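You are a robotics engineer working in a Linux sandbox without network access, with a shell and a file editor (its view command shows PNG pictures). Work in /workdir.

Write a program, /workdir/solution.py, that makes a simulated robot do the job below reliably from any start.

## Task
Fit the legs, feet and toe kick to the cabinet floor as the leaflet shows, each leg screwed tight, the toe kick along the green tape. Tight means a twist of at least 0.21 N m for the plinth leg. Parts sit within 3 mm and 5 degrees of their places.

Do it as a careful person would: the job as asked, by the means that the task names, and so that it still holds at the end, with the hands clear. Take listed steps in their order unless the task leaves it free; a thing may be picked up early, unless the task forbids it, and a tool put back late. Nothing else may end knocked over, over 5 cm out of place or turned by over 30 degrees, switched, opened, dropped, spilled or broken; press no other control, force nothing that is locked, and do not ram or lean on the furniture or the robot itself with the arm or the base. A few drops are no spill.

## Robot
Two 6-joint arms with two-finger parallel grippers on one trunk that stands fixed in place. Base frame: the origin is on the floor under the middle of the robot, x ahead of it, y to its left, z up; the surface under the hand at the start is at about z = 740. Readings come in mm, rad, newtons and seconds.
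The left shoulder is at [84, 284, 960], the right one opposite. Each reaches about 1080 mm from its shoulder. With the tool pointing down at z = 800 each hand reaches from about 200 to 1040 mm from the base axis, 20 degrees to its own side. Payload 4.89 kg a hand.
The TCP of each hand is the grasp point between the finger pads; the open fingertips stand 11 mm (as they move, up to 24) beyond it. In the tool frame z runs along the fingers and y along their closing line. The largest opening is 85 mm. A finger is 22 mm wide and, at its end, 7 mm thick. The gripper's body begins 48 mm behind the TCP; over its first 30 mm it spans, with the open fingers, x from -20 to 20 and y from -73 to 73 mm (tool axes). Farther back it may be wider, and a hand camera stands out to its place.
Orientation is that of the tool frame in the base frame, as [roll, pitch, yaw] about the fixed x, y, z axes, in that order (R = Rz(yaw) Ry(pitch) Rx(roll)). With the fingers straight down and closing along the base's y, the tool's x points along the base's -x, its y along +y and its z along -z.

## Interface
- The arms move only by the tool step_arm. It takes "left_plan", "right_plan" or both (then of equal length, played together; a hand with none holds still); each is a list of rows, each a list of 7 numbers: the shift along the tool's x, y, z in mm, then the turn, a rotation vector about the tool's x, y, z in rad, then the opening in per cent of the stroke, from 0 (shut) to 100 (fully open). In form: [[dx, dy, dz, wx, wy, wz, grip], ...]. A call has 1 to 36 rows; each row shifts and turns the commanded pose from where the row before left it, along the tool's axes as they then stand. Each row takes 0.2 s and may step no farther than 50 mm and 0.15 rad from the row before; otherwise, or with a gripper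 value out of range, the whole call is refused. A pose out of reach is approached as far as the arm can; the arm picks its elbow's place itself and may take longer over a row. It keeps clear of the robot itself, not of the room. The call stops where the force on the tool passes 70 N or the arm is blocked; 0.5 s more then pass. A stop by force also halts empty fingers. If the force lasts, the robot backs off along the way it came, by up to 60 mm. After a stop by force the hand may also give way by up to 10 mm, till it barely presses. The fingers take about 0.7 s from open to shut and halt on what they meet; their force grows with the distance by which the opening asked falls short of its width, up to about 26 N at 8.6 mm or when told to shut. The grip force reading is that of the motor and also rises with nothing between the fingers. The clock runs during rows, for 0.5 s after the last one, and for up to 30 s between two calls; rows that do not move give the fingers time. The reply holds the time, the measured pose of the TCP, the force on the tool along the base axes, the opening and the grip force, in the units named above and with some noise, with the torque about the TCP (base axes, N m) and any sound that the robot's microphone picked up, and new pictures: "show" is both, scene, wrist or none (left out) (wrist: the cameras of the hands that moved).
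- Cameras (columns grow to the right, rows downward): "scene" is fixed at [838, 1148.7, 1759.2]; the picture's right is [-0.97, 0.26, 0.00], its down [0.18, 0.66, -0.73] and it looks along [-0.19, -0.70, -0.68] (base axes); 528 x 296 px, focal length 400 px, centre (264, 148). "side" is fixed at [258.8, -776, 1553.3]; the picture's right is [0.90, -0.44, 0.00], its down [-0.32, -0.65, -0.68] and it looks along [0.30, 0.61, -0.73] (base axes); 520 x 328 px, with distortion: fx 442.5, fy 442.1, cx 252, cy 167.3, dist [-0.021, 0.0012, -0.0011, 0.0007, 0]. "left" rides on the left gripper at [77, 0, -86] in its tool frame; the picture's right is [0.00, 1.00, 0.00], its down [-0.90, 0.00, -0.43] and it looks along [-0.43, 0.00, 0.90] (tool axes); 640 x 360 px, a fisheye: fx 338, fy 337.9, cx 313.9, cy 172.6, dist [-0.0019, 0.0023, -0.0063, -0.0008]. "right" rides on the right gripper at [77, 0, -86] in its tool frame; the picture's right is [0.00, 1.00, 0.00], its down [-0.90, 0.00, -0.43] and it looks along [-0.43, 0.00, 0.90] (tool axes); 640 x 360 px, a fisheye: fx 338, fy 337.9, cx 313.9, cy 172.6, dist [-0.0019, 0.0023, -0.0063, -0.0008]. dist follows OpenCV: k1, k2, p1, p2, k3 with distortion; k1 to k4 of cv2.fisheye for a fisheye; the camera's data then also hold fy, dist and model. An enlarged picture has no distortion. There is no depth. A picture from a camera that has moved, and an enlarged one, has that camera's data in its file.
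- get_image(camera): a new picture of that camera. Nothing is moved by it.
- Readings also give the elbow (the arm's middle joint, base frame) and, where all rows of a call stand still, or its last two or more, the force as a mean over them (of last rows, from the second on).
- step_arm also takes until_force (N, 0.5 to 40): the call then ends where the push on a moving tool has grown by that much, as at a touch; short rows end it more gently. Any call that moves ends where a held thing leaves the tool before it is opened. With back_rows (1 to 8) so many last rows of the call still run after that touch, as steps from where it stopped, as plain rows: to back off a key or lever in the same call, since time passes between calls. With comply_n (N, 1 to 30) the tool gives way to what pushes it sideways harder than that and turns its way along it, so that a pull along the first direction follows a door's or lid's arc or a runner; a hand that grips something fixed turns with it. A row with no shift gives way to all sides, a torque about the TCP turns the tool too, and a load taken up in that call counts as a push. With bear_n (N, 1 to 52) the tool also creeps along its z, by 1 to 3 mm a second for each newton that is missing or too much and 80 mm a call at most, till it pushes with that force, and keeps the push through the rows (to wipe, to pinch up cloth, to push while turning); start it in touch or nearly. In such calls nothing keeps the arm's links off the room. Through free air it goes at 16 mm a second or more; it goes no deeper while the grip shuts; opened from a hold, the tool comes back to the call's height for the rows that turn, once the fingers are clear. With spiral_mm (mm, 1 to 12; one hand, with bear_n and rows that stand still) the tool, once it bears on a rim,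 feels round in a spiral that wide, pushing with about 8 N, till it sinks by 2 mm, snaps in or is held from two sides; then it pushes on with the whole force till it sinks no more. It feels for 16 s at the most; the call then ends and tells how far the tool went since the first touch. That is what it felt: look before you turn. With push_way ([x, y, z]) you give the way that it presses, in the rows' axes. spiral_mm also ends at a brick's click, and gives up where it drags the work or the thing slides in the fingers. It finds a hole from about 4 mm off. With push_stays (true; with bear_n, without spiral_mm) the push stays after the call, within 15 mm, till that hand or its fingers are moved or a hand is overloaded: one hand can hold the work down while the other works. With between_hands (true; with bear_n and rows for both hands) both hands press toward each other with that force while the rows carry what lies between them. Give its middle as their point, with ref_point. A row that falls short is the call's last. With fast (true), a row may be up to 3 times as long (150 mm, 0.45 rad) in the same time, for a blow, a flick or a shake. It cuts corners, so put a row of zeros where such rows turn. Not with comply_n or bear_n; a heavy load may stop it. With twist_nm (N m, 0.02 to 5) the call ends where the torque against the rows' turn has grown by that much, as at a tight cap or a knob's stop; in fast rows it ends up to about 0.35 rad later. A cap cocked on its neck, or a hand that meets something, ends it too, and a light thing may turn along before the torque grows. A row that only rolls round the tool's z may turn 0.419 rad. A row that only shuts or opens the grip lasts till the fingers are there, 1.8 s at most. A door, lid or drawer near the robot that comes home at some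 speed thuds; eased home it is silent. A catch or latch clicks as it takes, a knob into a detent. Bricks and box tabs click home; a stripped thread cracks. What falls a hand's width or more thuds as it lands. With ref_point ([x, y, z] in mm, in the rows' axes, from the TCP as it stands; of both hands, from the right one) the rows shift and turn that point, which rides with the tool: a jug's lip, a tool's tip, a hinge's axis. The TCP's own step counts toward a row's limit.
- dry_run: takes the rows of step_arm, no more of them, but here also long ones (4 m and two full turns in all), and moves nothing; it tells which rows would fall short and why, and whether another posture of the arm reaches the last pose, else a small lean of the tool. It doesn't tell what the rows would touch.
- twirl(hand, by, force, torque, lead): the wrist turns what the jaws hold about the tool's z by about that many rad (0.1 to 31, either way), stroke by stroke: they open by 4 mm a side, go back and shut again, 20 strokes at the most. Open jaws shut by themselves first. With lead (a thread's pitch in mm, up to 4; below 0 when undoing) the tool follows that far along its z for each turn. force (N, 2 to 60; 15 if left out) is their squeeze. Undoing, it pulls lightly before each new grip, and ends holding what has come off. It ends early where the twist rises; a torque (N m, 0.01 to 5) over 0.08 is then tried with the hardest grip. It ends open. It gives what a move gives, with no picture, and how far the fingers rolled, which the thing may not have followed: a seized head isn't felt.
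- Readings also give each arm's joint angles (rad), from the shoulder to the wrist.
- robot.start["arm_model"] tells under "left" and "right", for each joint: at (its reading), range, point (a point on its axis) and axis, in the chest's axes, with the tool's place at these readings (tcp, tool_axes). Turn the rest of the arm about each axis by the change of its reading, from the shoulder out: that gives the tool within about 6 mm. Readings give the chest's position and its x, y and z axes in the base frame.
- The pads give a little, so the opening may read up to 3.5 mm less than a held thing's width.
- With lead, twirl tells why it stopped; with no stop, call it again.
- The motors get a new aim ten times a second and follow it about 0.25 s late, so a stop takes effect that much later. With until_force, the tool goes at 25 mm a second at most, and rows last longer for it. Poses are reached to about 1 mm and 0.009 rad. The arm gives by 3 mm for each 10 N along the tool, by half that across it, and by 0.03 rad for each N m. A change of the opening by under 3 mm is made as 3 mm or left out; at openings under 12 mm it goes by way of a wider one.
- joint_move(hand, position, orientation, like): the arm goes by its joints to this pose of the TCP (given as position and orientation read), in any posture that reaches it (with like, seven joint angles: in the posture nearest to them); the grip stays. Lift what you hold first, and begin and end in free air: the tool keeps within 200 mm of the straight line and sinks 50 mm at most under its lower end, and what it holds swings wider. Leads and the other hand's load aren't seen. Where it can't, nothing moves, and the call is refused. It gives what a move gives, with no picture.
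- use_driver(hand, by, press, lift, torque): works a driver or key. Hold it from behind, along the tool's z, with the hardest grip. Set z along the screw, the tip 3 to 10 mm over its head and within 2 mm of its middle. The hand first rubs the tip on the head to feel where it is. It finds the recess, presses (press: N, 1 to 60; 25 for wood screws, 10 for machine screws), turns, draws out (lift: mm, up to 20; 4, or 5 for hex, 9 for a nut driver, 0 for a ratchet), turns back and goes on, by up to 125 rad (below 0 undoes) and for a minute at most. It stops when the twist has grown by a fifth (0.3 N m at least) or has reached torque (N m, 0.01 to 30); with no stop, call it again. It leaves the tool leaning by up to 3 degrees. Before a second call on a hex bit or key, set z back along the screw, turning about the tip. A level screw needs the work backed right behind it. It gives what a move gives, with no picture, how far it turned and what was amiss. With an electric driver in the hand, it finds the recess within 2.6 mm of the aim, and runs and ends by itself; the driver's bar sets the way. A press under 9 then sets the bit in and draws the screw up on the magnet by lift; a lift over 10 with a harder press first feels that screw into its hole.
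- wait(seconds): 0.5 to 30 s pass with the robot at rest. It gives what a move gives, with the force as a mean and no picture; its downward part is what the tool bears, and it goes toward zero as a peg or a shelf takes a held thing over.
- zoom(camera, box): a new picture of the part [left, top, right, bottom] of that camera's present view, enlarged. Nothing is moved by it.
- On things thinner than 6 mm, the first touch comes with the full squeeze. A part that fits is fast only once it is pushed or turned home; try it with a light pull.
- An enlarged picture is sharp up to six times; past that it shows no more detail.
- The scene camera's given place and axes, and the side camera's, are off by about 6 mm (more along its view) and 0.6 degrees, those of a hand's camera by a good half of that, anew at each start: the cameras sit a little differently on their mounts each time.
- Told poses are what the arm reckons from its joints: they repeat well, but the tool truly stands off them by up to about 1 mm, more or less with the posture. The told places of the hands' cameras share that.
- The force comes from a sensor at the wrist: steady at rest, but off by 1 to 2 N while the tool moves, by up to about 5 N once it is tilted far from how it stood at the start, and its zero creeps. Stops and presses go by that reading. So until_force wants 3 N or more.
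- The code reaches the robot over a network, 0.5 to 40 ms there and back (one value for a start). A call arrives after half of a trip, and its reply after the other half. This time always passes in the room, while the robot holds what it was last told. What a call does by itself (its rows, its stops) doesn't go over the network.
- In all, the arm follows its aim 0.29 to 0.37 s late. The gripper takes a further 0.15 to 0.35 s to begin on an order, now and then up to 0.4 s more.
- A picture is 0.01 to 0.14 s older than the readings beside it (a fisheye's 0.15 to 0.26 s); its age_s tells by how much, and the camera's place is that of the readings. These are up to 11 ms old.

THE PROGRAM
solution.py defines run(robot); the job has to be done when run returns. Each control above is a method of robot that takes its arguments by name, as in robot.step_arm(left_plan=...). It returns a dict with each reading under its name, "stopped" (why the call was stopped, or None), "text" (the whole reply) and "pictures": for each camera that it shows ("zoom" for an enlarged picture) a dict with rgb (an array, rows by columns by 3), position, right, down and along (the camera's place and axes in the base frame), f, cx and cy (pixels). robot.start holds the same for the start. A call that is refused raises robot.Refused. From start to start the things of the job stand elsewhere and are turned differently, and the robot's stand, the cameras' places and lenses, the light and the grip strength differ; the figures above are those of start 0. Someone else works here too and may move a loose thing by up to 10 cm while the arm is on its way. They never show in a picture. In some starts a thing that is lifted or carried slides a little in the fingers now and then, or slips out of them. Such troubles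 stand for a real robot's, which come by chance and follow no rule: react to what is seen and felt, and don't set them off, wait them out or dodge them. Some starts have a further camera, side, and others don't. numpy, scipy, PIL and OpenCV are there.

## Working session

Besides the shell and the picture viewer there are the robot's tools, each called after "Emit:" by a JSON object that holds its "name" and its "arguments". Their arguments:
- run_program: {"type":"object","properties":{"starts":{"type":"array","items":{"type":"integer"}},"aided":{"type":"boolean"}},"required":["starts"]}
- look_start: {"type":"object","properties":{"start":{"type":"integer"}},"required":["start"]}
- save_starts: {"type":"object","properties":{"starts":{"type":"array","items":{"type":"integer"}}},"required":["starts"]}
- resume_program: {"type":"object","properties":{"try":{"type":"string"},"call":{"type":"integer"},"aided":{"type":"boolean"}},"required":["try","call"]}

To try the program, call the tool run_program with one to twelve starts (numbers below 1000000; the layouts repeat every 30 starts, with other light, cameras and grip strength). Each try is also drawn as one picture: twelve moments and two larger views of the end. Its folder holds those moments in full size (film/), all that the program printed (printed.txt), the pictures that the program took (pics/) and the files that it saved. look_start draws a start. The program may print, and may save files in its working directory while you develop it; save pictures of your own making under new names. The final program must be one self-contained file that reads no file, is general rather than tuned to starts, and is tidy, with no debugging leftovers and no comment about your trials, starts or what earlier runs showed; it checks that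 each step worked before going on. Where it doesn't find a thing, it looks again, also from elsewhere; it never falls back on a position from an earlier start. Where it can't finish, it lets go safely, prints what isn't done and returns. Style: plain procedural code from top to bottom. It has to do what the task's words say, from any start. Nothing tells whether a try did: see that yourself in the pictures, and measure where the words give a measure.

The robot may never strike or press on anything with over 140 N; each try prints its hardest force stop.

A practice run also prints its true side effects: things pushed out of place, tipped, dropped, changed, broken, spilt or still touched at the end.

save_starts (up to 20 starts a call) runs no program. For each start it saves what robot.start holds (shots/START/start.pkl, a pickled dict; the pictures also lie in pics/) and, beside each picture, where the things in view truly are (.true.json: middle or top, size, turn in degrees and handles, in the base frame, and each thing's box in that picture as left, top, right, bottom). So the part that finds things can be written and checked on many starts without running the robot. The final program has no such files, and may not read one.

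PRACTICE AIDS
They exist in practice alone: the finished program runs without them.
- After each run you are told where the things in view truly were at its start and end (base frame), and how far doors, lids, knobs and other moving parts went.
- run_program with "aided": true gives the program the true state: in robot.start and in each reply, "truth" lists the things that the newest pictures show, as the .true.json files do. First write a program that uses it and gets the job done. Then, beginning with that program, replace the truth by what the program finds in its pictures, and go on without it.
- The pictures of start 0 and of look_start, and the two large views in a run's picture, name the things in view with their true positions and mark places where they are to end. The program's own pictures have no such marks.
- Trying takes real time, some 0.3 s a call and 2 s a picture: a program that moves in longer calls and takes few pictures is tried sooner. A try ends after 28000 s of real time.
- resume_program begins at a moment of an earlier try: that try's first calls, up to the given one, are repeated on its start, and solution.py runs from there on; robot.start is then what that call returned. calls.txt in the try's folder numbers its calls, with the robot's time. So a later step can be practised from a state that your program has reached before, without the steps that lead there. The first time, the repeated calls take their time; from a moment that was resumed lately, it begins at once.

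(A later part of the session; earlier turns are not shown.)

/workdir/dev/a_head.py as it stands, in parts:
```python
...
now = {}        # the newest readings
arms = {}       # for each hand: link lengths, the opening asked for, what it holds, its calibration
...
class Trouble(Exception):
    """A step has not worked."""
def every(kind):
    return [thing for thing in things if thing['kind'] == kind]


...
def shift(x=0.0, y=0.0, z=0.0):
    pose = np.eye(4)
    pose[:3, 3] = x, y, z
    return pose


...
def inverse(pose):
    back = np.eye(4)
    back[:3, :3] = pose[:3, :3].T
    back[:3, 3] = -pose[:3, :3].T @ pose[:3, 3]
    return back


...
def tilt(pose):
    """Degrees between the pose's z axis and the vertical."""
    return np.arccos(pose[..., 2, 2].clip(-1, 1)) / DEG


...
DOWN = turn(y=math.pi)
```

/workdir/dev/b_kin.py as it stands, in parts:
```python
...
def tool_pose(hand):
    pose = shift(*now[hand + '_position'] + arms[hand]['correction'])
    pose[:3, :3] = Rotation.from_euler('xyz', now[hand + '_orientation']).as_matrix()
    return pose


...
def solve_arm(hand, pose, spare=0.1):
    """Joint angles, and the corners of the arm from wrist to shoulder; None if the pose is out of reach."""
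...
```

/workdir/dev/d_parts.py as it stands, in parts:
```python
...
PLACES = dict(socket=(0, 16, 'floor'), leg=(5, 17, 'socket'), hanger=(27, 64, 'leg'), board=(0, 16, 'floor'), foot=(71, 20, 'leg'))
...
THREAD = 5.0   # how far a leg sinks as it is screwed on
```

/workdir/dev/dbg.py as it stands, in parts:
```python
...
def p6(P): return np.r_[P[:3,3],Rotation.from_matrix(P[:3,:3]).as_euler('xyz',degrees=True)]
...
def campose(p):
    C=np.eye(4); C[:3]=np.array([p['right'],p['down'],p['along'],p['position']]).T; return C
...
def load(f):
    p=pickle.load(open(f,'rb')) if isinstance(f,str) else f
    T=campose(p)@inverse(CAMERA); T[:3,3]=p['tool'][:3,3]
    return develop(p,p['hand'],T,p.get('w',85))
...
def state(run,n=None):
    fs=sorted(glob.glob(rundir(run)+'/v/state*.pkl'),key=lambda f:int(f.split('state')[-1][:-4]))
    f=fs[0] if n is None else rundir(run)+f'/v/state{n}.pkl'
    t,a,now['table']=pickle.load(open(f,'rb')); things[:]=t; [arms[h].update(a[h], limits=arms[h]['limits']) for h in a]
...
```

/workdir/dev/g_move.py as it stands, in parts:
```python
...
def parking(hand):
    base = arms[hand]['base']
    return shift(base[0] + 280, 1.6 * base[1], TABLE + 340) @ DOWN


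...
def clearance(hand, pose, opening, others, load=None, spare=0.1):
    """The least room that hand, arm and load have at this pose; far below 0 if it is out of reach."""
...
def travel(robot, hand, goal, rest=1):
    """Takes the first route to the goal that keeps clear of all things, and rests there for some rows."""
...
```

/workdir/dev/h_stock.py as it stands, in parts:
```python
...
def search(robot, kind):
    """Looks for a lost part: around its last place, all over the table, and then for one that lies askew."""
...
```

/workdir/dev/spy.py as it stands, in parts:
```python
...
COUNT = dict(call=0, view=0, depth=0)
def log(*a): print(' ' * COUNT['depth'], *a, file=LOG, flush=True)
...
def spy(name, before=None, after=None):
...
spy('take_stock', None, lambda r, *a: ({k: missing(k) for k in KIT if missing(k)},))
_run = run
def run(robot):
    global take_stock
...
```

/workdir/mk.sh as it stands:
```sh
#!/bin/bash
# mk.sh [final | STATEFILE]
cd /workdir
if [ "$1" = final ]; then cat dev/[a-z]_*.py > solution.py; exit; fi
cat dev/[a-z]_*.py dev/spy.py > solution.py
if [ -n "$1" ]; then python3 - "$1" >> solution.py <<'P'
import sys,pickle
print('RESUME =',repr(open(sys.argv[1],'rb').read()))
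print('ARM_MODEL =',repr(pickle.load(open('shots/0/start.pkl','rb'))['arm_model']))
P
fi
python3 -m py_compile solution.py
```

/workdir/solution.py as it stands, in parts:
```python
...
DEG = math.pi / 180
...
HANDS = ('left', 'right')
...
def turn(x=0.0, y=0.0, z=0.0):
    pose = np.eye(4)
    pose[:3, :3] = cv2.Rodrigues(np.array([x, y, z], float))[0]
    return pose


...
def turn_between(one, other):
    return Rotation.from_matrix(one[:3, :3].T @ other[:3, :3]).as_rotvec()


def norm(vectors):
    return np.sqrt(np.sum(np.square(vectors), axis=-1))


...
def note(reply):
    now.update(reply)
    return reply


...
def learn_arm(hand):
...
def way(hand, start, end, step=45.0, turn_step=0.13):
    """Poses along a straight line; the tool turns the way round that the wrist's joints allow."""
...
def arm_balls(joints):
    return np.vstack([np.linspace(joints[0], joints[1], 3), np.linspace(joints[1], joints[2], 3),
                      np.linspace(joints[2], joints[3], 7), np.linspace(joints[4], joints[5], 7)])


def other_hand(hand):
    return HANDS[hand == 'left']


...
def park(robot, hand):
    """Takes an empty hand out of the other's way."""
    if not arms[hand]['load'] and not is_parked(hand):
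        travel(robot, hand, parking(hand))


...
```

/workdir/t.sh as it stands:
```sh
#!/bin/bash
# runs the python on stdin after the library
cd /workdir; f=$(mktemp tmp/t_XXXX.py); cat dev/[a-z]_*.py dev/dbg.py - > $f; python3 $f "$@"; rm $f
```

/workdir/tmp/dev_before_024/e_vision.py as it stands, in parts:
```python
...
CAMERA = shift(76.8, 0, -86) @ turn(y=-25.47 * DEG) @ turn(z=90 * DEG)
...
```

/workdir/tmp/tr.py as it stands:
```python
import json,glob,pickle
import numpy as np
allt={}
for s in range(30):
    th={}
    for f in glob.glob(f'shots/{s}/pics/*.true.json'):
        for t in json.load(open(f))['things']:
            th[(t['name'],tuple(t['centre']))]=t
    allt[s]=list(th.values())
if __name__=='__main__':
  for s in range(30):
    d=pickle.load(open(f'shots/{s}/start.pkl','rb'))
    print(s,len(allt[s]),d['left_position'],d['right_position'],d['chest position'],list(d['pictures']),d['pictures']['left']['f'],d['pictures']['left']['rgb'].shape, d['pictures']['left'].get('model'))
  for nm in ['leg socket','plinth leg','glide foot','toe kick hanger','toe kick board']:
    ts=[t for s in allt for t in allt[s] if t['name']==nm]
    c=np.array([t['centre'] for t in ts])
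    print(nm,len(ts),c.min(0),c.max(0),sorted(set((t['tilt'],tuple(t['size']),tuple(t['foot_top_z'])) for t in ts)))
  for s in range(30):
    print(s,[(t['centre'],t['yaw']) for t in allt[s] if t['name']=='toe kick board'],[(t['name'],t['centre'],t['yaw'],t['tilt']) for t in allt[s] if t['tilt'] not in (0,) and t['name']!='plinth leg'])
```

```bash
cd /workdir && export OMP_NUM_THREADS=1; cat >> dev/dbg.py <<'E'
def lean_of(T): return round(float(tilt(T@DOWN)))
def setpose(h,T):
    now[h+'_position']=T[:3,3]-arms[h]['correction']; now[h+'_orientation']=Rotation.from_matrix(T[:3,:3]).as_euler('xyz')
E
./t.sh <<'E'
import json
state('020_start131',314)
p=json.load(open('runs/027_start341/pics/355_zoom.json'))
T=campose(p); U,_,Vt=np.linalg.svd(T[:3,:3]); T[:3,:3]=U@Vt; T=T@inverse(CAMERA)
print(p6(T), lean_of(T))
setpose('left',parking('left'))
print(PLACES)
for dz in (-55,-30,0,10,30,60,100,150):
    P=shift(z=dz)@T
    print(dz,solve_arm('right',P,0)[0],clearance('right',P,46,things,None,0),clearance('right',P,46,things,None,0.02))
print(arms['right']['limits'], arms['right'])
setpose('right',T); now['right_gripper_width']=46
class R:
    def step_arm(s,**k): print('move',len(k['right_plan'])); raise Trouble('ok')
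try: travel(R(),'right',parking('right'))
except Trouble as e: print(e)
E
```

```text
[509.46  95.96 888.37 179.46 -75.1    1.06] 75
{'socket': (0, 16, 'floor'), 'leg': (5, 17, 'socket'), 'hanger': (27, 64, 'leg'), 'board': (0, 16, 'floor'), 'foot': (71, 20, 'leg')}
-55 [0.93 1.05 1.75 3.95 0.69 2.82] -1.8767150299689774 -1.8767150299689774
-30 [0.93 0.99 1.77 3.92 0.69 2.82] 4.771087001076097 4.771087001076097
0 [0.93 0.92 1.79 3.87 0.69 2.82] 22.670981718007624 22.670981718007624
10 [0.93 0.9  1.8  3.86 0.69 2.82] 30 30
30 [0.93 0.86 1.81 3.82 0.69 2.82] 30 30
60 [0.93 0.79 1.82 3.77 0.69 2.82] 30 30
100 [0.93 0.71 1.82 3.69 0.69 2.82] 30 30
150 [0.93 0.62 1.82 3.59 0.69 2.82] 30 30
[[-2.97 -1.66  0.03  0.4   0.57 -3.05]
 [ 2.97  1.95  2.79  4.3   2.57  3.05]] {'base': array([  60.1, -420. ,  960.1]), 'upper': np.float64(424.9984366814487), 'fore': np.float64(392.00916547670585), 'knuckle': np.float64(99.96952896926877), 'tool': np.float64(242.068459987344), 'offset': np.float64(133.98093468912316), 'upper_offset': np.float64(138.00647999999998), 'fore_offset': np.float64(7.023450000000004), 'limits': array([[-2.97, -1.66,  0.03,  0.4 ,  0.57, -3.05],
       [ 2.97,  1.95,  2.79,  4.3 ,  2.57,  3.05]]), 'opening': 85, 'load': None, 'mount': array([[ 1.  ,  0.01,  0.  ,  0.6 ],
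       [-0.01,  1.  , -0.  ,  0.74],
       [-0.  ,  0.  ,  1.  , -4.04],
       [ 0.  ,  0.  ,  0.  ,  1.  ]]), 'correction': array([0.  , 0.  , 0.17])}
move 32
ok
```

```bash
cd /workdir && export OMP_NUM_THREADS=1; ./t.sh <<'E'
import json
state('020_start131',314)
p=json.load(open('runs/027_start341/pics/355_zoom.json'))
T=campose(p); U,_,Vt=np.linalg.svd(T[:3,:3]); T[:3,:3]=U@Vt; T=T@inverse(CAMERA)
setpose('left',parking('left'))
class R:
    def step_arm(s,**k): raise Trouble('ok %d'%len(k['right_plan']))
leg=every('leg')[-1]; leg['pose']=shift(z=THREAD)@leg['pose']
for dz in (-41,-20,10,12,14,16,20):
  for w in (33,38,46):
    setpose('right',shift(z=dz)@T); now['right_gripper_width']=w
    t0=time.time()
    try: travel(R(),'right',parking('right'))
    except Trouble as e: print(dz,w,e,round(time.time()-t0,1))
E
tail -8 runs/027_start341/calls.txt; ls runs/027_start341/film
```

```text
-41 33 ok 36 0.1
-41 38 ok 36 0.1
-41 46 ok 36 0.1
-20 33 ok 32 0.1
-20 38 ok 32 0.1
-20 46 ok 36 0.1
10 33 ok 32 0.1
10 38 ok 32 0.1
10 46 ok 32 0.1
12 33 ok 32 0.1
12 38 ok 32 0.1
12 46 ok 32 0.1
14 33 ok 32 0.1
14 38 ok 32 0.1
14 46 ok 32 0.1
16 33 ok 32 0.1
16 38 ok 32 0.1
16 46 ok 32 0.1
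20 33 ok 32 0.1
20 38 ok 32 0.1
20 46 ok 32 0.1
307 1120.9 s step_arm
308 1121.9 s step_arm
309 1121.9 s zoom
310 1124.0 s step_arm
311 1125.1 s step_arm
312 1128.7 s step_arm
313 1130.0 s step_arm
314 1131.6 s step_arm
00_0s.png
01_25s.png
02_51s.png
03_103s.png
04_158s.png
05_204s.png
06_286s.png
07_358s.png
08_447s.png
09_702s.png
10_918s.png
11_1132s.png
```

View /workdir/runs/027_start341/film/11_1132s.png

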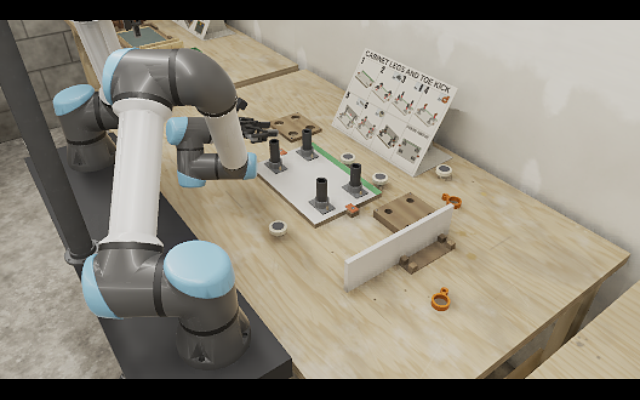

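```bash
cd /workdir && export OMP_NUM_THREADS=1; PYTHONPATH=tmp python3 - <<'E'
s=open('dev/spy.py').read()
s=s.replace("_run = run\n",'''def dumping(name):
    f = globals()[name]
    def g(robot, hand, goal, *a, **k):
        start = tool_pose(hand)
        try: return f(robot, hand, goal, *a, **k)
        except Trouble as e:
            COUNT['dump'] = COUNT.get('dump', 0) + 1
            pickle.dump((things, arms, {a: b for a, b in now.items() if a != 'pictures'}, hand, start, goal), open(f"v/fail{COUNT['dump']}.pkl", 'wb'))
            log('TROUBLE', name, e, f"fail{COUNT['dump']}", 'from', p6(start), 'to', p6(goal), 'at', p6(tool_pose(hand)), now[hand + '_joint angles'], solve_arm(hand, goal, 0)[0].round(2).tolist()); raise
    globals()[name] = g
dumping('travel'); dumping('go')
_run = run
''',1)
open('dev/spy.py','w').write(s)
E
./mk.sh
```

```text
(no output)
```

Emit:
{"name": "run_program", "arguments": {"starts": [341,315]}}

```text
start 341: the program ran to its end; ended at 2112 s after 695 calls; force stops 0; side effects: none; picture: runs/028_start341/film.png
truly, at the start (base frame, mm): leg socket middle [538.0, 339.0, 753.0], turned 22.0 degrees; glide foot middle [939.0, -247.0, 757.0], turned 17.0 degrees; leg socket middle [558.0, 433.0, 753.0], turned 165.0 degrees; glide foot middle [369.0, -172.0, 757.0], turned -90.0 degrees; leg socket middle [599.0, 225.0, 753.0], turned -80.0 degrees; glide foot middle [739.0, -13.0, 757.0], turned -147.0 degrees; leg socket middle [334.0, 36.0, 753.0], turned 39.0 degrees; glide foot middle [748.0, -161.0, 757.0], turned 140.0 degrees; toe kick hanger middle [861.0, -352.0, 748.0], turned 2.0 degrees; toe kick hanger middle [556.0, -597.0, 748.0], turned -62.0 degrees; toe kick board middle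 [570.0, -429.0, 790.0], turned -180.0 degrees; plinth leg middle [802.0, 57.0, 756.0], turned 96.0 degrees; plinth leg middle [843.0, 348.0, 756.0], turned 103.0 degrees; plinth leg middle [658.0, 475.0, 756.0], turned -76.0 degrees; plinth leg middle [772.0, 191.0, 756.0], turned 8.0 degrees
truly, at the end (base frame, mm): leg socket middle [652.0, 95.0, 771.0], turned 90.0 degrees; glide foot middle [652.0, -155.0, 846.0], turned -22.0 degrees; leg socket middle [528.0, 95.0, 771.0], turned -89.0 degrees; glide foot middle [528.0, -155.0, 846.0], turned 87.0 degrees; leg socket middle [528.0, -155.0, 771.0], turned 90.0 degrees; glide foot middle [528.0, 95.0, 846.0], turned 163.0 degrees; leg socket middle [652.0, -155.0, 771.0], turned 89.0 degrees; glide foot middle [652.0, 95.0, 846.0], turned 71.0 degrees; toe kick hanger middle [663.0, 95.0, 793.0], turned -90.0 degrees; toe kick hanger middle [663.0, -155.0, 793.0], turned -90.0 degrees; toe kick board middle [697.0, -30.0, 808.0], turned -90.0 degrees; plinth leg middle [528.0, 95.0, 806.0], turned -57.0 degrees; plinth leg middle [652.0, 95.0, 806.0], turned 89.0 degrees; plinth leg middle [652.0, -155.0, 806.0], turned 85.0 degrees; plinth leg middle [528.0, -155.0, 806.0], turned -41.0 degrees
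Setback: stopped in row 20 (left hand): the held thing left the tool; the commanded pose is now the measured one.
Setback: a socket was not where it had been.
Setback: the leg has been moved.
Setback: the fingers have missed the leg.
Setback: a leg was not where it had been.
Setback: stopped in row 6 (right hand): the held thing left the tool; the commanded pose is now the measured one.
Setback: a foot was not where it had been.
Setback: a foot was not where it had been.
All parts are fitted, and the legs are tight.
real 1852 cpu 197 MB 399

start 315: the program ran to its end; ended at 1871 s after 600 calls; force stops 0; side effects: none; picture: runs/028_start315/film.png
truly, at the start (base frame, mm): leg socket middle [363.0, 65.0, 753.0], turned 154.0 degrees; glide foot middle [470.0, -434.0, 757.0], turned -166.0 degrees; leg socket middle [691.0, 345.0, 753.0], turned -158.0 degrees; glide foot middle [768.0, -265.0, 757.0], turned -174.0 degrees; leg socket middle [879.0, 182.0, 753.0], turned 90.0 degrees; glide foot middle [905.0, -483.0, 757.0], turned 3.0 degrees; leg socket middle [552.0, 190.0, 753.0], turned -58.0 degrees; glide foot middle [737.0, -163.0, 757.0], turned 175.0 degrees; toe kick hanger middle [562.0, -431.0, 748.0], turned 67.0 degrees; toe kick hanger middle [504.0, -670.0, 748.0], turned -116.0 degrees; toe kick board middle [640.0, -561.0, 794.0], turned 180.0 degrees; plinth leg middle [381.0, 242.0, 756.0], turned 15.0 degrees; plinth leg middle [579.0, 348.0, 756.0], turned -177.0 degrees; plinth leg middle [749.0, -62.0, 756.0], turned -115.0 degrees; plinth leg middle [835.0, 368.0, 756.0], turned -149.0 degrees
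truly, at the end (base frame, mm): leg socket middle [528.0, -5.0, 771.0], turned -89.0 degrees; glide foot middle [528.0, -255.0, 846.0], turned -169.0 degrees; leg socket middle [652.0, -5.0, 771.0], turned -90.0 degrees; glide foot middle [528.0, -5.0, 846.0], turned 130.0 degrees; leg socket middle [529.0, -255.0, 771.0], turned 90.0 degrees; glide foot middle [652.0, -5.0, 846.0], turned -104.0 degrees; leg socket middle [652.0, -255.0, 771.0], turned 90.0 degrees; glide foot middle [652.0, -255.0, 846.0], turned 88.0 degrees; toe kick hanger middle [663.0, -5.0, 793.0], turned -90.0 degrees; toe kick hanger middle [662.0, -255.0, 793.0], turned -90.0 degrees; toe kick board middle [696.0, -130.0, 808.0], turned -90.0 degrees; plinth leg middle [528.0, -5.0, 806.0], turned 92.0 degrees; plinth leg middle [528.0, -255.0, 806.0], turned 89.0 degrees; plinth leg middle [652.0, -5.0, 806.0], turned 88.0 degrees; plinth leg middle [652.0, -255.0, 806.0], turned 82.0 degrees
Setback: the right arm falls short of its aim.
Setback: the leg has been moved.
Setback: the right arm falls short of its aim.
Setback: a leg was not where it had been.
Setback: the right arm falls short of its aim.
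Setback: the right arm falls short of its aim.
All parts are fitted, and the legs are tight.
real 1627 cpu 156 MB 393
```

```bash
cd /workdir && grep -n -B6 -A1 "TROUBLE go" runs/028_start315/log.txt | cut -c1-420; echo; grep -n "=plan_move" runs/028_start341/log.txt | cut -c1-200
```

```text
267-   #175 t=461 (5) step_arm r n=34  [340.1 231.5 821.8] F [0.9 0.5 2.8] w 50.1 
268-   =still_there True leg [60] [0.41, 0.95] 0.97 0s
269-   #177 t=462 (1) step_arm r n=11 {'until_force': 6} [340.8 232.  813. ] F [1.2 0.7 3.7] w 50.1 ["right hand out of reach, approached as far as the arm can: row 3 (row 3: the arm would meet the robot's body; short by 5.0 mm and 0.0 rad)"]
270-   #178 t=463 (1) step_arm r n=3  [340.7 232.  813.2] F [0.9 0.6 3.9] w 50.1 ["right hand out of reach, approached as far as the arm can: row 1 (row 1: the arm would meet the robot's body; short by 23.0 mm and 0.0 rad)"]
271-   #179 t=464 (1) step_arm r n=3  [340.7 232.  813.2] F [1.  1.  3.6] w 50.1 ["right hand out of reach, approached as far as the arm can: row 1 (row 1: the arm would meet the robot's body; short by 23.0 mm and 0.0 rad)"]
272-   #180 t=464 (0) step_arm r n=3  [340.7 232.  813.2] F [0.8 1.  3.5] w 50.1 ["right hand out of reach, approached as far as the arm can: row 1 (row 1: the arm would meet the robot's body; short by 23.0 mm and 0.0 rad)"]
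273:   TROUBLE go the right arm falls short of its aim fail1 from [340.8 232.  813.1 179.8 -60.3  15.8] to [343.6 231.9 767.3 180.  -60.4  15.5] at [340.7 232.  813.3 179.8 -60.3  15.8] [1.215, 0.934, 0.0, 1.747, 3.48, 2.351, -2.543] [1.21, 1.04, 1.71, 3.55, 0.79, 2.55]
274-   TROUBLE pick_up the right arm falls short of its aim
--
408-   #273 t=908 (4) step_arm r n=34  [361.9 236.4 822.1] F [1.6 0.5 2.7] w 50.4 
409-   =still_there True leg [82] [0.39, 0.95] 0.99 0s
410-   #275 t=909 (1) step_arm r n=12 {'until_force': 6} [361.8 236.5 817.3] F [1.7 0.9 3.2] w 50.4 ["right hand out of reach, approached as far as the arm can: row 2 (row 2: the arm would meet the robot's body; short by 4.0 mm and 0.0 rad)"]
411-   #276 t=910 (0) step_arm r n=3  [361.8 236.5 817.4] F [1.5 0.9 3.2] w 50.4 ["right hand out of reach, approached as far as the arm can: row 1 (row 1: the arm would meet the robot's body; short by 25.0 mm and 0.0 rad)"]
412-   #277 t=910 (0) step_arm r n=3  [361.8 236.5 817.4] F [1.7 0.8 3.3] w 50.4 ["right hand out of reach, approached as far as the arm can: row 1 (row 1: the arm would meet the robot's body; short by 25.0 mm and 0.0 rad)"]
413-   #278 t=911 (0) step_arm r n=3  [361.8 236.5 817.4] F [1.8 0.8 3.5] w 50.4 ["right hand out of reach, approached as far as the arm can: row 1 (row 1: the arm would meet the robot's body; short by 25.0 mm and 0.0 rad)"]
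414:   TROUBLE go the right arm falls short of its aim fail2 from [361.8 236.5 817.4 179.9 -60.8  15.4] to [361.9 236.9 767.1 180.  -60.5  15.4] at [361.8 236.5 817.5 179.9 -60.8  15.3] [1.187, 0.944, 0.0, 1.716, 3.484, 2.339, -2.571] [1.19, 1.05, 1.68, 3.55, 0.81, 2.57]
415-   TROUBLE pick_up the right arm falls short of its aim
--
443-   #297 t=969 (6) step_arm r n=34  [334.1 229.2 819.3] F [1.2 0.2 2.6] w 50.4 
444-   =still_there True leg [90] [0.4, 0.95] 0.96 0s
445-   #299 t=971 (1) step_arm r n=11 {'until_force': 6} [334.2 229.2 811.8] F [1.3 0.8 3.6] w 50.4 ["right hand out of reach, approached as far as the arm can: row 3 (row 3: the arm would meet the robot's body; short by 5.0 mm and 0.0 rad)"]
446-   #300 t=971 (0) step_arm r n=3  [334.2 229.2 811.9] F [1.5 0.6 3.5] w 50.4 ["right hand out of reach, approached as far as the arm can: row 1 (row 1: the arm would meet the robot's body; short by 23.0 mm and 0.0 rad)"]
447-   #301 t=972 (0) step_arm r n=3  [334.2 229.2 811.8] F [1.7 0.8 3.6] w 50.4 ["right hand out of reach, approached as far as the arm can: row 1 (row 1: the arm would meet the robot's body; short by 23.0 mm and 0.0 rad)"]
448-   #302 t=973 (0) step_arm r n=3  [334.2 229.2 811.8] F [1.6 0.9 3.8] w 50.4 ["right hand out of reach, approached as far as the arm can: row 1 (row 1: the arm would meet the robot's body; short by 23.0 mm and 0.0 rad)"]
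449:   TROUBLE go the right arm falls short of its aim fail3 from [ 334.2  229.2  811.9 -179.6  -60.2   15. ] to [335.  230.2 765.3 180.  -60.2  15.2] at [ 334.2  229.2  811.9 -179.6  -60.2   15. ] [1.225, 0.93, 0.0, 1.759, 3.478, 2.358, -2.525] [1.22, 1.03, 1.72, 3.54, 0.78, 2.53]
450-   TROUBLE pick_up the right arm falls short of its aim
--
517-   #349 t=1201 (4) step_arm r n=34  [339.5 230.5 819.3] F [1.9 1.1 3.1] w 50.1 
518-   =still_there True leg [101] [0.4, 0.95] 0.97 0s
519-   #351 t=1202 (1) step_arm r n=11 {'until_force': 6} [339.7 230.7 814.1] F [1.7 1.1 3.4] w 50.1 ["right hand out of reach, approached as far as the arm can: row 2 (row 2: the arm would meet the robot's body; short by 4.0 mm and 0.0 rad)"]
520-   #352 t=1202 (0) step_arm r n=3  [339.7 230.7 814.1] F [1.6 1.3 3.3] w 50.1 ["right hand out of reach, approached as far as the arm can: row 1 (row 1: the arm would meet the robot's body; short by 24.0 mm and 0.0 rad)"]
521-   #353 t=1203 (1) step_arm r n=3  [339.7 230.7 814.2] F [1.8 1.4 3.5] w 50.1 ["right hand out of reach, approached as far as the arm can: row 1 (row 1: the arm would meet the robot's body; short by 24.0 mm and 0.0 rad)"]
522-   #354 t=1204 (1) step_arm r n=3  [339.7 230.7 814.1] F [1.5 1.2 3.4] w 50.1 ["right hand out of reach, approached as far as the arm can: row 1 (row 1: the arm would meet the robot's body; short by 24.0 mm and 0.0 rad)"]
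523:   TROUBLE go the right arm falls short of its aim fail4 from [339.7 230.7 814.2 179.5 -60.3  16.6] to [343.7 231.7 767.1 180.  -60.3  15.9] at [339.7 230.7 814.2 179.5 -60.3  16.6] [1.215, 0.93, 0.0, 1.756, 3.492, 2.344, -2.557] [1.21, 1.04, 1.71, 3.56, 0.8, 2.55]
524-   TROUBLE pick_up the right arm falls short of its aim

124:  =plan_move left 2.1 60.6 60.6 lean 0 0 end [ 528.2 -154.9  758.    -0.     0.    90. ] 0s
159:  =plan_move left 2.0 60.6 60.6 lean 0 0 end [ 652.2 -154.9  758.    -0.     0.    90. ] 0s
196:  =plan_move left 2.0 60.6 60.6 lean 0 0 end [652.1  95.1 758.   -0.    0.   90. ] 0s
231:  =plan_move left 2.0 60.6 60.6 lean 0 0 end [528.1  95.1 758.   -0.    0.   90. ] 0s
300:  =plan_move left 2.0 60.6 60.6 lean 0 0 end [528.1  95.1 758.   -0.    0.   90. ] 0s
334:  =plan_move left 3.9 50.0 50.0 lean 45 45 end [ 652.2 -154.9  768.     0.    -0.   -90. ] 0s
386:  =plan_move right 4.7 50.0 50.0 lean 30 60 end [652.1  95.1 768.   -0.   -0.    0. ] 1s
402:  =plan_move left 4.7 50.0 50.0 lean 30 60 end [652.1  95.1 768.    0.   -0.  -60. ] 0s
450:  =plan_move left 6.0 50.0 50.0 lean 18 75 end [528.1  95.1 768.   -0.    0.  100. ] 1s
485:  =plan_move None 5s
486:  =plan_move left 9.2 50.0 50.0 lean 34 60 end [ 550.  275.  740.    0.    0. -105.] 3s
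513:  =plan_move left 1.1 50.0 50.0 lean 0 0 end [ 528.2 -154.9  768.     0.     0.   140. ] 0s
563:  =plan_move left 4.0 50.0 50.0 lean 45 45 end [528.1  95.1 768.    0.   -0.  -90. ] 0s
614:  =plan_move right 4.5 60.6 60.6 lean 0 0 end [652.1  95.1 785.   -0.   -0.    0. ] 4s
649:  =plan_move right 4.7 60.6 60.6 lean 0 0 end [ 652.2 -154.9  785.    -0.    -0.     0. ] 3s
685: =plan_move right 1.9 68.0 68.0 lean 0 0 end [ 524.8 -325.   740.     0.     0.   -70. ] 0s
712: =plan_move right 2.0 68.0 68.0 lean 0 0 end [549.8 275.  740.    0.    0.  -80. ] 0s
738:  =plan_move right 1.0 30.8 30.8 lean 0 0 end [705.7 -29.8 758.   -0.   -0.    0. ] 0s
776:  =plan_move right 1.9 68.0 68.0 lean 0 0 end [ 528.2 -154.9  829.     0.     0.   170. ] 0s
810:  =plan_move right 2.2 68.0 68.0 lean 15 15 end [652.1  95.1 829.    0.   -0.  -70. ] 1s
849:  =plan_move right 2.2 68.0 68.0 lean 0 0 end [652.1  95.1 829.    0.   -0.  -70. ] 0s
885:  =plan_move left 2.2 68.0 68.0 lean 0 0 end [528.1  95.1 829.   -0.   -0.  -50. ] 0s
942:  =plan_move None 1s
943:  =plan_move None 1s
944:  =plan_move right 2.2 68.0 68.0 lean 24 5 end [ 509.2 -325.   756.7    0.    70.     0. ] 0s
987:  =plan_move right 3.0 68.0 68.0 lean 21 30 end [ 652.2 -154.9  829.     0.     0.   150. ] 1s
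```

```bash
cd /workdir && export OMP_NUM_THREADS=1; ./t.sh <<'E'
import json
state('020_start131',314)
p=json.load(open('runs/027_start341/pics/355_zoom.json'))
T=campose(p); U,_,Vt=np.linalg.svd(T[:3,:3]); T[:3,:3]=U@Vt; T=T@inverse(CAMERA)
setpose('left',parking('left'))
class R:
    def step_arm(s,**k): raise Trouble('ok %d'%len(k['right_plan']))
leg=every('leg')[-1]; leg['pose']=shift(z=THREAD)@leg['pose']; c=leg['pose'][:3,3]
for yaw in (7,0,-4,-5,-6,-7):
    P=shift(z=14)@shift(*c)@turn(z=yaw*DEG)@shift(*-c)@T
    setpose('right',P); now['right_gripper_width']=50
    try: travel(R(),'right',parking('right'))
    except Trouble as e: print(yaw,solve_arm('right',P,0)[0],e)
D=pickle.load(open('runs/023_start145/dry.pkl','rb')); print(type(D),len(D),D[0])
E
tail -40 runs/023_start145/solution.py; grep -n "solve_arm\|clearance(" dev/[a-z]_*.py
```

```text
7 [0.89 0.88 1.87 3.96 0.84 2.9 ] ok 32
0 [0.93 0.89 1.8  3.85 0.69 2.82] ok 32
-4 [0.95 0.9  1.76 3.77 0.61 2.76] ok 36
-5 [0.95 0.9  1.75 3.75 0.59 2.74] ok 36
-6 [0.96 0.91 1.74 3.73 0.57 2.72] the right arm finds no free way
-7 [0.96 0.91 1.74 3.71 0.56 2.7 ] the right arm finds no free way
<class 'list'> 1000 ('left', [array([[ -1.  ,   0.09,   0.01, 596.25],
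       [  0.09,   1.  ,   0.04, 153.13],
       [ -0.01,   0.04,  -1.  , 940.78],
       [  0.  ,   0.  ,   0.  ,   1.  ]]), array([[ -0.98,   0.18,   0.03, 593.31],
       [  0.18,   0.98,   0.08, 180.16],
       [ -0.01,   0.09,  -1.  , 932.26],
       [  0.  ,   0.  ,   0.  ,   1.  ]]), array([[ -0.96,   0.26,   0.04, 590.36],
       [  0.26,   0.96,   0.13, 207.19],
       [ -0.  ,   0.13,  -0.99, 923.74],
       [  0.  ,   0.  ,   0.  ,   1.  ]]), array([[ -0.94,   0.34,   0.04, 587.41],
       [  0.35,   0.92,   0.17, 234.22],
       [  0.02,   0.17,  -0.98, 915.22],
       [  0.  ,   0.  ,   0.  ,   1.  ]]), array([[ -0.9 ,   0.42,   0.05, 584.46],
       [  0.42,   0.88,   0.21, 261.25],
       [  0.05,   0.21,  -0.98, 906.7 ],
       [  0.  ,   0.  ,   0.  ,   1.  ]]), array([[ -0.87,   0.5 ,   0.05, 581.52],
       [  0.49,   0.83,   0.25, 288.28],
       [  0.09,   0.24,  -0.97, 898.18],
       [  0.  ,   0.  ,   0.  ,   1.  ]]), array([[ -0.82,   0.57,   0.04, 578.57],
       [  0.56,   0.78,   0.3 , 315.31],
       [  0.13,   0.27,  -0.95, 889.66],
       [  0.  ,   0.  ,   0.  ,   1.  ]]), array([[ -0.77,   0.64,   0.04, 575.62],
       [  0.61,   0.71,   0.34, 342.34],
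       [  0.19,   0.28,  -0.94, 881.14],
       [  0.  ,   0.  ,   0.  ,   1.  ]]), array([[ -0.71,   0.71,   0.03, 572.67],
       [  0.66,   0.65,   0.38, 369.37],
       [  0.25,   0.29,  -0.92, 872.62],
       [  0.  ,   0.  ,   0.  ,   1.  ]]), array([[ -0.64,   0.77,   0.02, 569.73],
       [  0.7 ,   0.58,   0.42, 396.39],
       [  0.31,   0.28,  -0.91, 864.1 ],
       [  0.  ,   0.  ,   0.  ,   1.  ]]), array([[ -0.57,   0.82,   0.01, 566.78],
       [  0.73,   0.51,   0.46, 423.42],
       [  0.37,   0.27,  -0.89, 855.59],
       [  0.  ,   0.  ,   0.  ,   1.  ]]), array([[ -0.5 ,   0.87,  -0.01, 563.83],
       [  0.75,   0.43,   0.5 , 450.45],
       [  0.44,   0.24,  -0.87, 847.07],
       [  0.  ,   0.  ,   0.  ,   1.  ]]), array([[ -0.41,   0.91,  -0.03, 560.88],
       [  0.76,   0.36,   0.53, 477.48],
       [  0.5 ,   0.2 ,  -0.85, 838.55],
       [  0.  ,   0.  ,   0.  ,   1.  ]]), array([[ -0.33,   0.94,  -0.05, 557.94],
       [  0.77,   0.3 ,   0.57, 504.51],
       [  0.55,   0.15,  -0.82, 830.03],
       [  0.  ,   0.  ,   0.  ,   1.  ]]), array([[ -0.24,   0.97,  -0.07, 554.99],
       [  0.76,   0.23,   0.6 , 531.54],
       [  0.6 ,   0.09,  -0.8 , 821.51],
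       [  0.  ,   0.  ,   0.  ,   1.  ]]), array([[ -0.14,   0.98,  -0.1 , 552.04],
       [  0.76,   0.17,   0.63, 558.57],
       [  0.64,   0.02,  -0.77, 812.99],
       [  0.  ,   0.  ,   0.  ,   1.  ]]), array([[ -0.05,   0.99,  -0.13, 549.09],
       [  0.74,   0.12,   0.66, 585.6 ],
       [  0.67,  -0.06,  -0.74, 804.47],
       [  0.  ,   0.  ,   0.  ,   1.  ]]), array([[  0.05,   0.99,  -0.16, 546.15],
       [  0.72,   0.07,   0.69, 612.63],
       [  0.69,  -0.15,  -0.71, 795.95],
       [  0.  ,   0.  ,   0.  ,   1.  ]])], 'every row is in reach')
            print(f'Setback: {trouble}.')


def run(robot):
    note(robot.start)
    for hand in HANDS:
        learn_arm(hand)
    try:
        take_stock(robot)
        assemble(robot)
    except (Trouble, robot.Refused) as trouble:
        print(f'Giving up: {trouble}.')
    stand_back(robot)
    undone = {kind: KIT[kind][0] - sum('place' in part for part in every(kind)) for kind in PLACES}
    if any(undone.values()):
        print('Not fitted:', ', '.join(f'{count} x {kind}' for kind, count in undone.items() if count))
    else:
        print('All parts are fitted, and the legs are tight.')

import pickle
def run(robot):
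    note(robot.start)
    for hand in HANDS: learn_arm(hand)
    rng = np.random.default_rng(1); out = []
    for hand in HANDS:
        park(robot, other_hand(hand))
        travel(robot, hand, shift(600, 0.3 * arms[hand]['base'][1], 950) @ DOWN)
        n = 0
        while n < 500:
            goal = shift(rng.uniform(280, 800), rng.uniform(-680, 680), rng.uniform(770, 950)) @ turn(z=rng.uniform(-2, 2)) @ turn(y=-rng.uniform(0, 1) ** 0.5 * 80 * DEG) @ turn(z=rng.choice([0, math.pi]) + rng.normal() * 0.4) @ DOWN
            if clearance(hand, goal, 50, [], None, 0.05) < 1: continue
            path = way(hand, tool_pose(hand), goal, 30, 0.11)
            if len(path) > 36 or any(clearance(hand, p, 50, [], None, 0.02) < 1 for p in path): continue
            rows, before = [], tool_pose(hand)
            for pose in path:
                rows.append([round(float(v), 5) for v in [*(inverse(before) @ pose)[:3, 3], *turn_between(before, pose), 100]]); before = pose
            r = robot.dry_run(**{hand + '_plan': rows}); n += 1
            out.append((hand, path, r['text']))
    print(list(r), r['text'][:600])
    pickle.dump(out, open('dry.pkl', 'wb'))
dev/b_kin.py:32:def solve_arm(hand, pose, spare=0.1):
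dev/b_kin.py:65:    first, last = solve_arm(hand, start, 0)[0], solve_arm(hand, end, 0)[0]
dev/g_move.py:41:def clearance(hand, pose, opening, others, load=None, spare=0.1):
dev/g_move.py:43:    solved = solve_arm(hand, pose, spare)
dev/g_move.py:54:    joints = solve_arm(idle, waiting, 0)[1]
dev/g_move.py:77:    return next((one for one in nearer if solve_arm(hand, one, 0.05)), None)
dev/g_move.py:95:    tight = [(end, clearance(hand, end, opening, all_but(load), load, 0) - 3) for end in (start, goal)]
dev/g_move.py:99:        return clearance(hand, pose, opening, all_but(load), load, 0.02) > need
dev/g_move.py:149:    target, roll = (points.min(0) + points.max(0)) / 2, solve_arm(hand, tool_pose(hand), 0)[0][5]
dev/g_move.py:154:        solved = solve_arm(hand, pose)
dev/g_move.py:161:        if cost < least and clearance(hand, pose, 85, things) > 25:
dev/i_plan.py:42:    if not solve_arm(hand, above(tool, rise + 20)) or (shut := clearance(hand, tool, width, others)) < 0.7:
dev/i_plan.py:46:            rooms = [clearance(hand, above(tool, height), width + extra, others) for height in (0, rise / 3, rise)]
```

```bash
cd /workdir && export OMP_NUM_THREADS=1; cp -r dev tmp/dev_before_029; ./mk.sh final; cat >> solution.py <<'E'

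import pickle
def run(robot):
    note(robot.start)
    for hand in HANDS: learn_arm(hand)
    rng = np.random.default_rng(2); out = []
    for hand in HANDS:
        park(robot, other_hand(hand))
        travel(robot, hand, shift(600, 0.3 * arms[hand]['base'][1], 950) @ DOWN)
        n = 0
        while n < 500:
            goal = shift(rng.uniform(220, 600), rng.uniform(-720, 720), rng.uniform(755, 860)) @ turn(z=rng.uniform(-2, 2)) @ turn(y=-rng.uniform(0, 1) ** 0.5 * 80 * DEG) @ turn(z=rng.choice([0, math.pi]) + rng.normal() * 0.4) @ DOWN
            if clearance(hand, goal, 50, [], None, 0.05) < 1: continue
            balls = arm_balls(solve_arm(hand, goal, 0)[1])[:10]
            if norm((balls[:, [0, 2]] - (150, 800)).clip(0)).min() > 130: continue
            top = shift(z=100) @ goal
            path = way(hand, tool_pose(hand), top, 45, 0.14) + way(hand, top, goal, 10)
            if len(path) > 36 or any(clearance(hand, p, 50, [], None, 0.02) < 1 for p in path): continue
            rows, before = [], tool_pose(hand)
            for pose in path:
                rows.append([round(float(v), 5) for v in [*(inverse(before) @ pose)[:3, 3], *turn_between(before, pose), 100]]); before = pose
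            r = robot.dry_run(**{hand + '_plan': rows}); n += 1
            out.append((hand, path, r['text']))
    pickle.dump((out, arms), open('dry.pkl', 'wb'))
E
```

```text
(no output)
```

Emit:
{"name": "run_program", "arguments": {"starts": [145], "aided": true}}

```text
start 145: the program ran to its end; ended at 43 s after 1004 calls; force stops 0; side effects: none; picture: runs/029_start145/film.png
truly, at the start (base frame, mm): leg socket middle [651.0, 358.0, 753.0], turned 54.0 degrees; glide foot middle [843.0, -100.0, 757.0], turned -109.0 degrees; leg socket middle [955.0, 312.0, 753.0], turned -81.0 degrees; glide foot middle [649.0, -201.0, 757.0], turned -63.0 degrees; leg socket middle [892.0, 519.0, 753.0], turned -152.0 degrees; glide foot middle [513.0, -237.0, 757.0], turned -115.0 degrees; leg socket middle [705.0, 475.0, 753.0], turned 164.0 degrees; glide foot middle [749.0, -177.0, 757.0], turned 174.0 degrees; toe kick hanger middle [605.0, -484.0, 748.0], turned -70.0 degrees; toe kick hanger middle [674.0, -281.0, 748.0], turned 76.0 degrees; toe kick board middle [740.0, -411.0, 794.0], turned 180.0 degrees; plinth leg middle [522.0, 208.0, 755.0], turned -112.0 degrees; plinth leg middle [621.0, 492.0, 756.0], turned -102.0 degrees; plinth leg middle [788.0, 238.0, 756.0], turned -101.0 degrees; plinth leg middle [870.0, 390.0, 783.0], turned -90.0 degrees; cabinet leg leaflet middle [1021.0, 25.0, 873.0], turned -81.0 degrees
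truly, at the end (base frame, mm): leg socket middle [651.0, 358.0, 753.0], turned 54.0 degrees; glide foot middle [843.0, -100.0, 757.0], turned -109.0 degrees; leg socket middle [955.0, 312.0, 753.0], turned -81.0 degrees; glide foot middle [649.0, -201.0, 757.0], turned -63.0 degrees; leg socket middle [892.0, 519.0, 753.0], turned -152.0 degrees; glide foot middle [513.0, -237.0, 757.0], turned -115.0 degrees; leg socket middle [705.0, 475.0, 753.0], turned 164.0 degrees; glide foot middle [749.0, -177.0, 757.0], turned 174.0 degrees; toe kick hanger middle [605.0, -484.0, 748.0], turned -70.0 degrees; toe kick hanger middle [674.0, -281.0, 748.0], turned 76.0 degrees; toe kick board middle [740.0, -411.0, 794.0], turned 180.0 degrees; plinth leg middle [522.0, 208.0, 755.0], turned -112.0 degrees; plinth leg middle [621.0, 492.0, 756.0], turned -102.0 degrees; plinth leg middle [788.0, 238.0, 756.0], turned -101.0 degrees; plinth leg middle [870.0, 390.0, 783.0], turned -90.0 degrees
```

```bash
cd /workdir && export OMP_NUM_THREADS=1; ./mk.sh final; ./t.sh <<'E'
import re,collections
D,A=pickle.load(open('runs/029_start145/dry.pkl','rb'))
for h in A: arms[h].update(A[h])
print(arms['left']['base'],arms['right']['base'])
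print(collections.Counter(re.sub(r'[\d.]+','N',t)[:110] for _,_,t in D).most_common(8))
rows=[]
for h,path,t in D:
    m=re.search(r"row (\d+)",t)
    if m:
        k=int(m.group(1))-1
        a,j=solve_arm(h,path[k],0)
        rows.append((h,k,len(path),t))
        if len(rows)<45: print(h[0],k-len(path),a,j[:3].round().astype(int).tolist(),re.search(r'row \d+: ([^;]*)',t) and re.search(r'row \d+: ([^;]*)',t).group(1))
print(len(rows))
E
```

```text
[ 60.1 420.  959.9] [  60.1 -420.   959.9]
[('every row is in reach', 801), ("right hand would fall short: row N (row N: the arm would meet the robot's body; short by N mm and N rad; no cl", 24), ("right hand would fall short: row N, N, N (row N: the arm would meet the robot's body; short by N mm and N rad;", 23), ("left hand would fall short: row N (row N: the arm would meet the robot's body; short by N mm and N rad; no cle", 20), ("left hand would fall short: row N, N, N, N (row N: the arm would meet the robot's body; short by N mm and N ra", 19), ("left hand would fall short: row N, N (row N: the arm would meet the robot's body; short by N mm and N rad; no ", 18), ("right hand would fall short: row N, N, N, N (row N: the arm would meet the robot's body; short by N mm and N r", 18), ("left hand would fall short: row N, N, N (row N: the arm would meet the robot's body; short by N mm and N rad; ", 17)]
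l -1 [-1.15  0.85  2.08  3.75  1.96  0.09] [[131, -62, 928], [103, 0, 856], [219, 53, 856]] the arm would meet the robot's body
l -4 [-1.05  0.84  2.21  4.16  2.32  0.15] [[141, 9, 944], [119, 48, 855], [229, 111, 855]] the arm would meet the robot's body
l -13 [ 0.97 -0.15  2.52  1.25  1.18  0.45] [[313, 553, 1009], [289, 517, 1099], [184, 589, 1099]] the arm would meet the robot's body
l -13 [ 1.09 -0.08  2.54  1.36  1.03  0.37] [[300, 588, 991], [279, 547, 1080], [166, 606, 1080]] the arm would meet the robot's body
l -4 [-1.    0.82  2.25  4.1   2.4   0.5 ] [[159, 20, 943], [131, 63, 857], [237, 132, 857]] the arm would meet the robot's body
l -1 [-0.9   0.84  2.22  4.02  2.52  0.06] [[208, 19, 935], [172, 64, 853], [272, 143, 853]] the arm would meet the robot's body
l -4 [-0.94  0.85  2.12  3.88  2.3   0.27] [[218, -21, 936], [182, 28, 856], [284, 103, 856]] the arm would meet the robot's body
l -2 [-0.91  0.82  2.36  4.21  1.24  2.57] [[165, 64, 942], [133, 105, 857], [234, 183, 857]] the arm would meet the robot's body
l -1 [-1.11  0.66  2.22  3.41  1.87  0.18] [[142, -42, 970], [103, 35, 919], [217, 92, 919]] the arm would meet the robot's body
l -2 [-1.1   0.96  1.74  3.77  2.46 -0.02] [[198, -143, 935], [176, -101, 847], [289, -43, 847]] the arm would meet the robot's body
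l -4 [-1.12  0.82  2.22  3.99  2.24  0.31] [[117, -5, 943], [92, 47, 861], [206, 102, 861]] the arm would meet the robot's body
l -2 [-0.88  0.74  2.52  4.15  1.37 -0.74] [[150, 100, 962], [110, 149, 885], [208, 230, 885]] the arm would meet the robot's body
l -1 [-1.02  0.84  2.4   3.95  2.52 -2.33] [[131, 49, 920], [91, 113, 855], [199, 180, 855]] the arm would meet the robot's body
l -11 [1.64 0.1  2.45 1.34 1.24 0.32] [[173, 723, 964], [176, 688, 1058], [49, 679, 1058]] the arm would meet the robot's body
l -6 [-1.    0.83  2.14  4.14  2.03  0.54] [[172, -5, 952], [150, 28, 860], [258, 96, 860]] the arm would meet the robot's body
l -2 [-1.15  0.85  2.16  4.18  2.    2.95] [[106, -7, 944], [90, 29, 852], [206, 81, 852]] the arm would meet the robot's body
l -1 [-0.83  0.41  2.44  1.86  2.46 -0.06] [[188, 79, 892], [151, 120, 975], [245, 205, 975]] the arm would meet the robot's body
l -14 [ 1.2  -0.22  2.52  1.28  1.14  0.77] [[277, 605, 1027], [258, 557, 1113], [139, 603, 1113]] the arm would meet the robot's body
l -5 [-1.21  0.78  2.08  3.74  1.83  0.03] [[100, -69, 961], [78, -9, 884], [197, 35, 884]] the arm would meet the robot's body
l -13 [ 1.62 -0.18  2.46  1.22  1.07  0.42] [[180, 699, 1037], [183, 649, 1124], [56, 643, 1124]] the arm would meet the robot's body
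l -2 [-0.97  0.88  2.04  3.91  1.84 -2.46] [[214, -41, 930], [182, 5, 847], [287, 76, 847]] the arm would meet the robot's body
l -1 [-1.05  0.93  1.85  3.77  2.41  0.61] [[210, -110, 932], [183, -63, 848], [293, 1, 848]] the arm would meet the robot's body
l -1 [-0.96  0.86  2.1   3.85  1.56  0.4 ] [[209, -31, 929], [174, 21, 852], [278, 93, 852]] the arm would meet the robot's body
l -1 [-1.06  0.81  2.28  4.24  1.84 -0.09] [[122, 31, 952], [102, 67, 861], [213, 129, 861]] the arm would meet the robot's body
l -4 [-1.24  0.46  2.26  2.42  2.46  2.2 ] [[77, -45, 955], [46, 46, 984], [166, 86, 984]] the arm would meet the robot's body
l -3 [-1.04  0.95  1.82  4.01  2.29  0.21] [[207, -98, 937], [191, -70, 842], [301, -6, 842]] the arm would meet the robot's body
l -11 [ 1.67 -0.14  2.48  1.35  1.27  0.11] [[167, 708, 1024], [172, 653, 1108], [46, 641, 1108]] the arm would meet the robot's body
l -14 [ 1.54 -0.21  2.45  1.23  1.15  0.32] [[204, 688, 1048], [202, 635, 1133], [75, 639, 1133]] the arm would meet the robot's body
l -3 [-1.01  0.82  2.24  3.93  2.47  0.83] [[164, 3, 936], [130, 57, 859], [237, 125, 859]] the arm would meet the robot's body
l -4 [-1.21  0.43  2.19  1.98  2.51  2.17] [[95, -52, 948], [67, 23, 1007], [186, 68, 1007]] the arm would meet the robot's body
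l -13 [ 1.46 -0.1   2.4   1.27  1.27 -2.17] [[227, 704, 1035], [221, 652, 1121], [95, 667, 1121]] the arm would meet the robot's body
l -2 [-0.87  0.86  2.17  4.11  1.09  2.76] [[224, 17, 937], [193, 53, 849], [290, 135, 849]] the arm would meet the robot's body
l -5 [-1.32  0.89  1.9   3.8   2.43 -0.49] [[58, -114, 942], [45, -63, 857], [168, -31, 857]] the arm would meet the robot's body
l -3 [-0.99  0.8   2.19  3.88  1.34  0.22] [[184, -9, 947], [149, 43, 869], [255, 113, 869]] the arm would meet the robot's body
l -1 [-1.13  0.85  2.09  3.98  1.83  2.7 ] [[128, -43, 945], [107, 2, 858], [222, 56, 858]] the arm would meet the robot's body
l -4 [-1.3   0.87  1.95  3.85  2.25 -0.6 ] [[62, -98, 948], [49, -49, 862], [171, -15, 862]] the arm would meet the robot's body
l -15 [ 1.9  -0.24  2.57  1.32  0.93  0.47] [[112, 687, 1018], [129, 636, 1102], [8, 596, 1102]] the arm would meet the robot's body
l -3 [-1.08  0.87  1.99  3.74  2.07  0.75] [[176, -81, 933], [146, -25, 856], [258, 35, 856]] the arm would meet the robot's body
l -2 [-0.85  0.84  2.27  4.07  1.6   0.08] [[214, 42, 934], [176, 85, 852], [272, 169, 852]] the arm would meet the robot's body
l -2 [-1.06  0.84  2.19  3.98  2.44 -0.01] [[148, -12, 936], [120, 39, 855], [231, 101, 855]] the arm would meet the robot's body
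l -2 [-0.59  0.88  2.64  4.22  0.93  2.65] [[201, 164, 929], [138, 207, 866], [208, 312, 866]] the arm would meet the robot's body
l -4 [-1.12  0.54  2.64  3.45  2.38  1.27] [[71, 93, 960], [29, 179, 933], [143, 235, 933]] the arm would meet the robot's body
l -1 [-0.9   0.86  2.17  4.2   1.94  0.23] [[206, 18, 941], [182, 48, 848], [282, 127, 848]] the arm would meet the robot's body
l -1 [-1.15  0.9   1.89  3.91  2.08  0.31] [[148, -102, 949], [130, -63, 858], [246, -11, 858]] the arm would meet the robot's body
199
```

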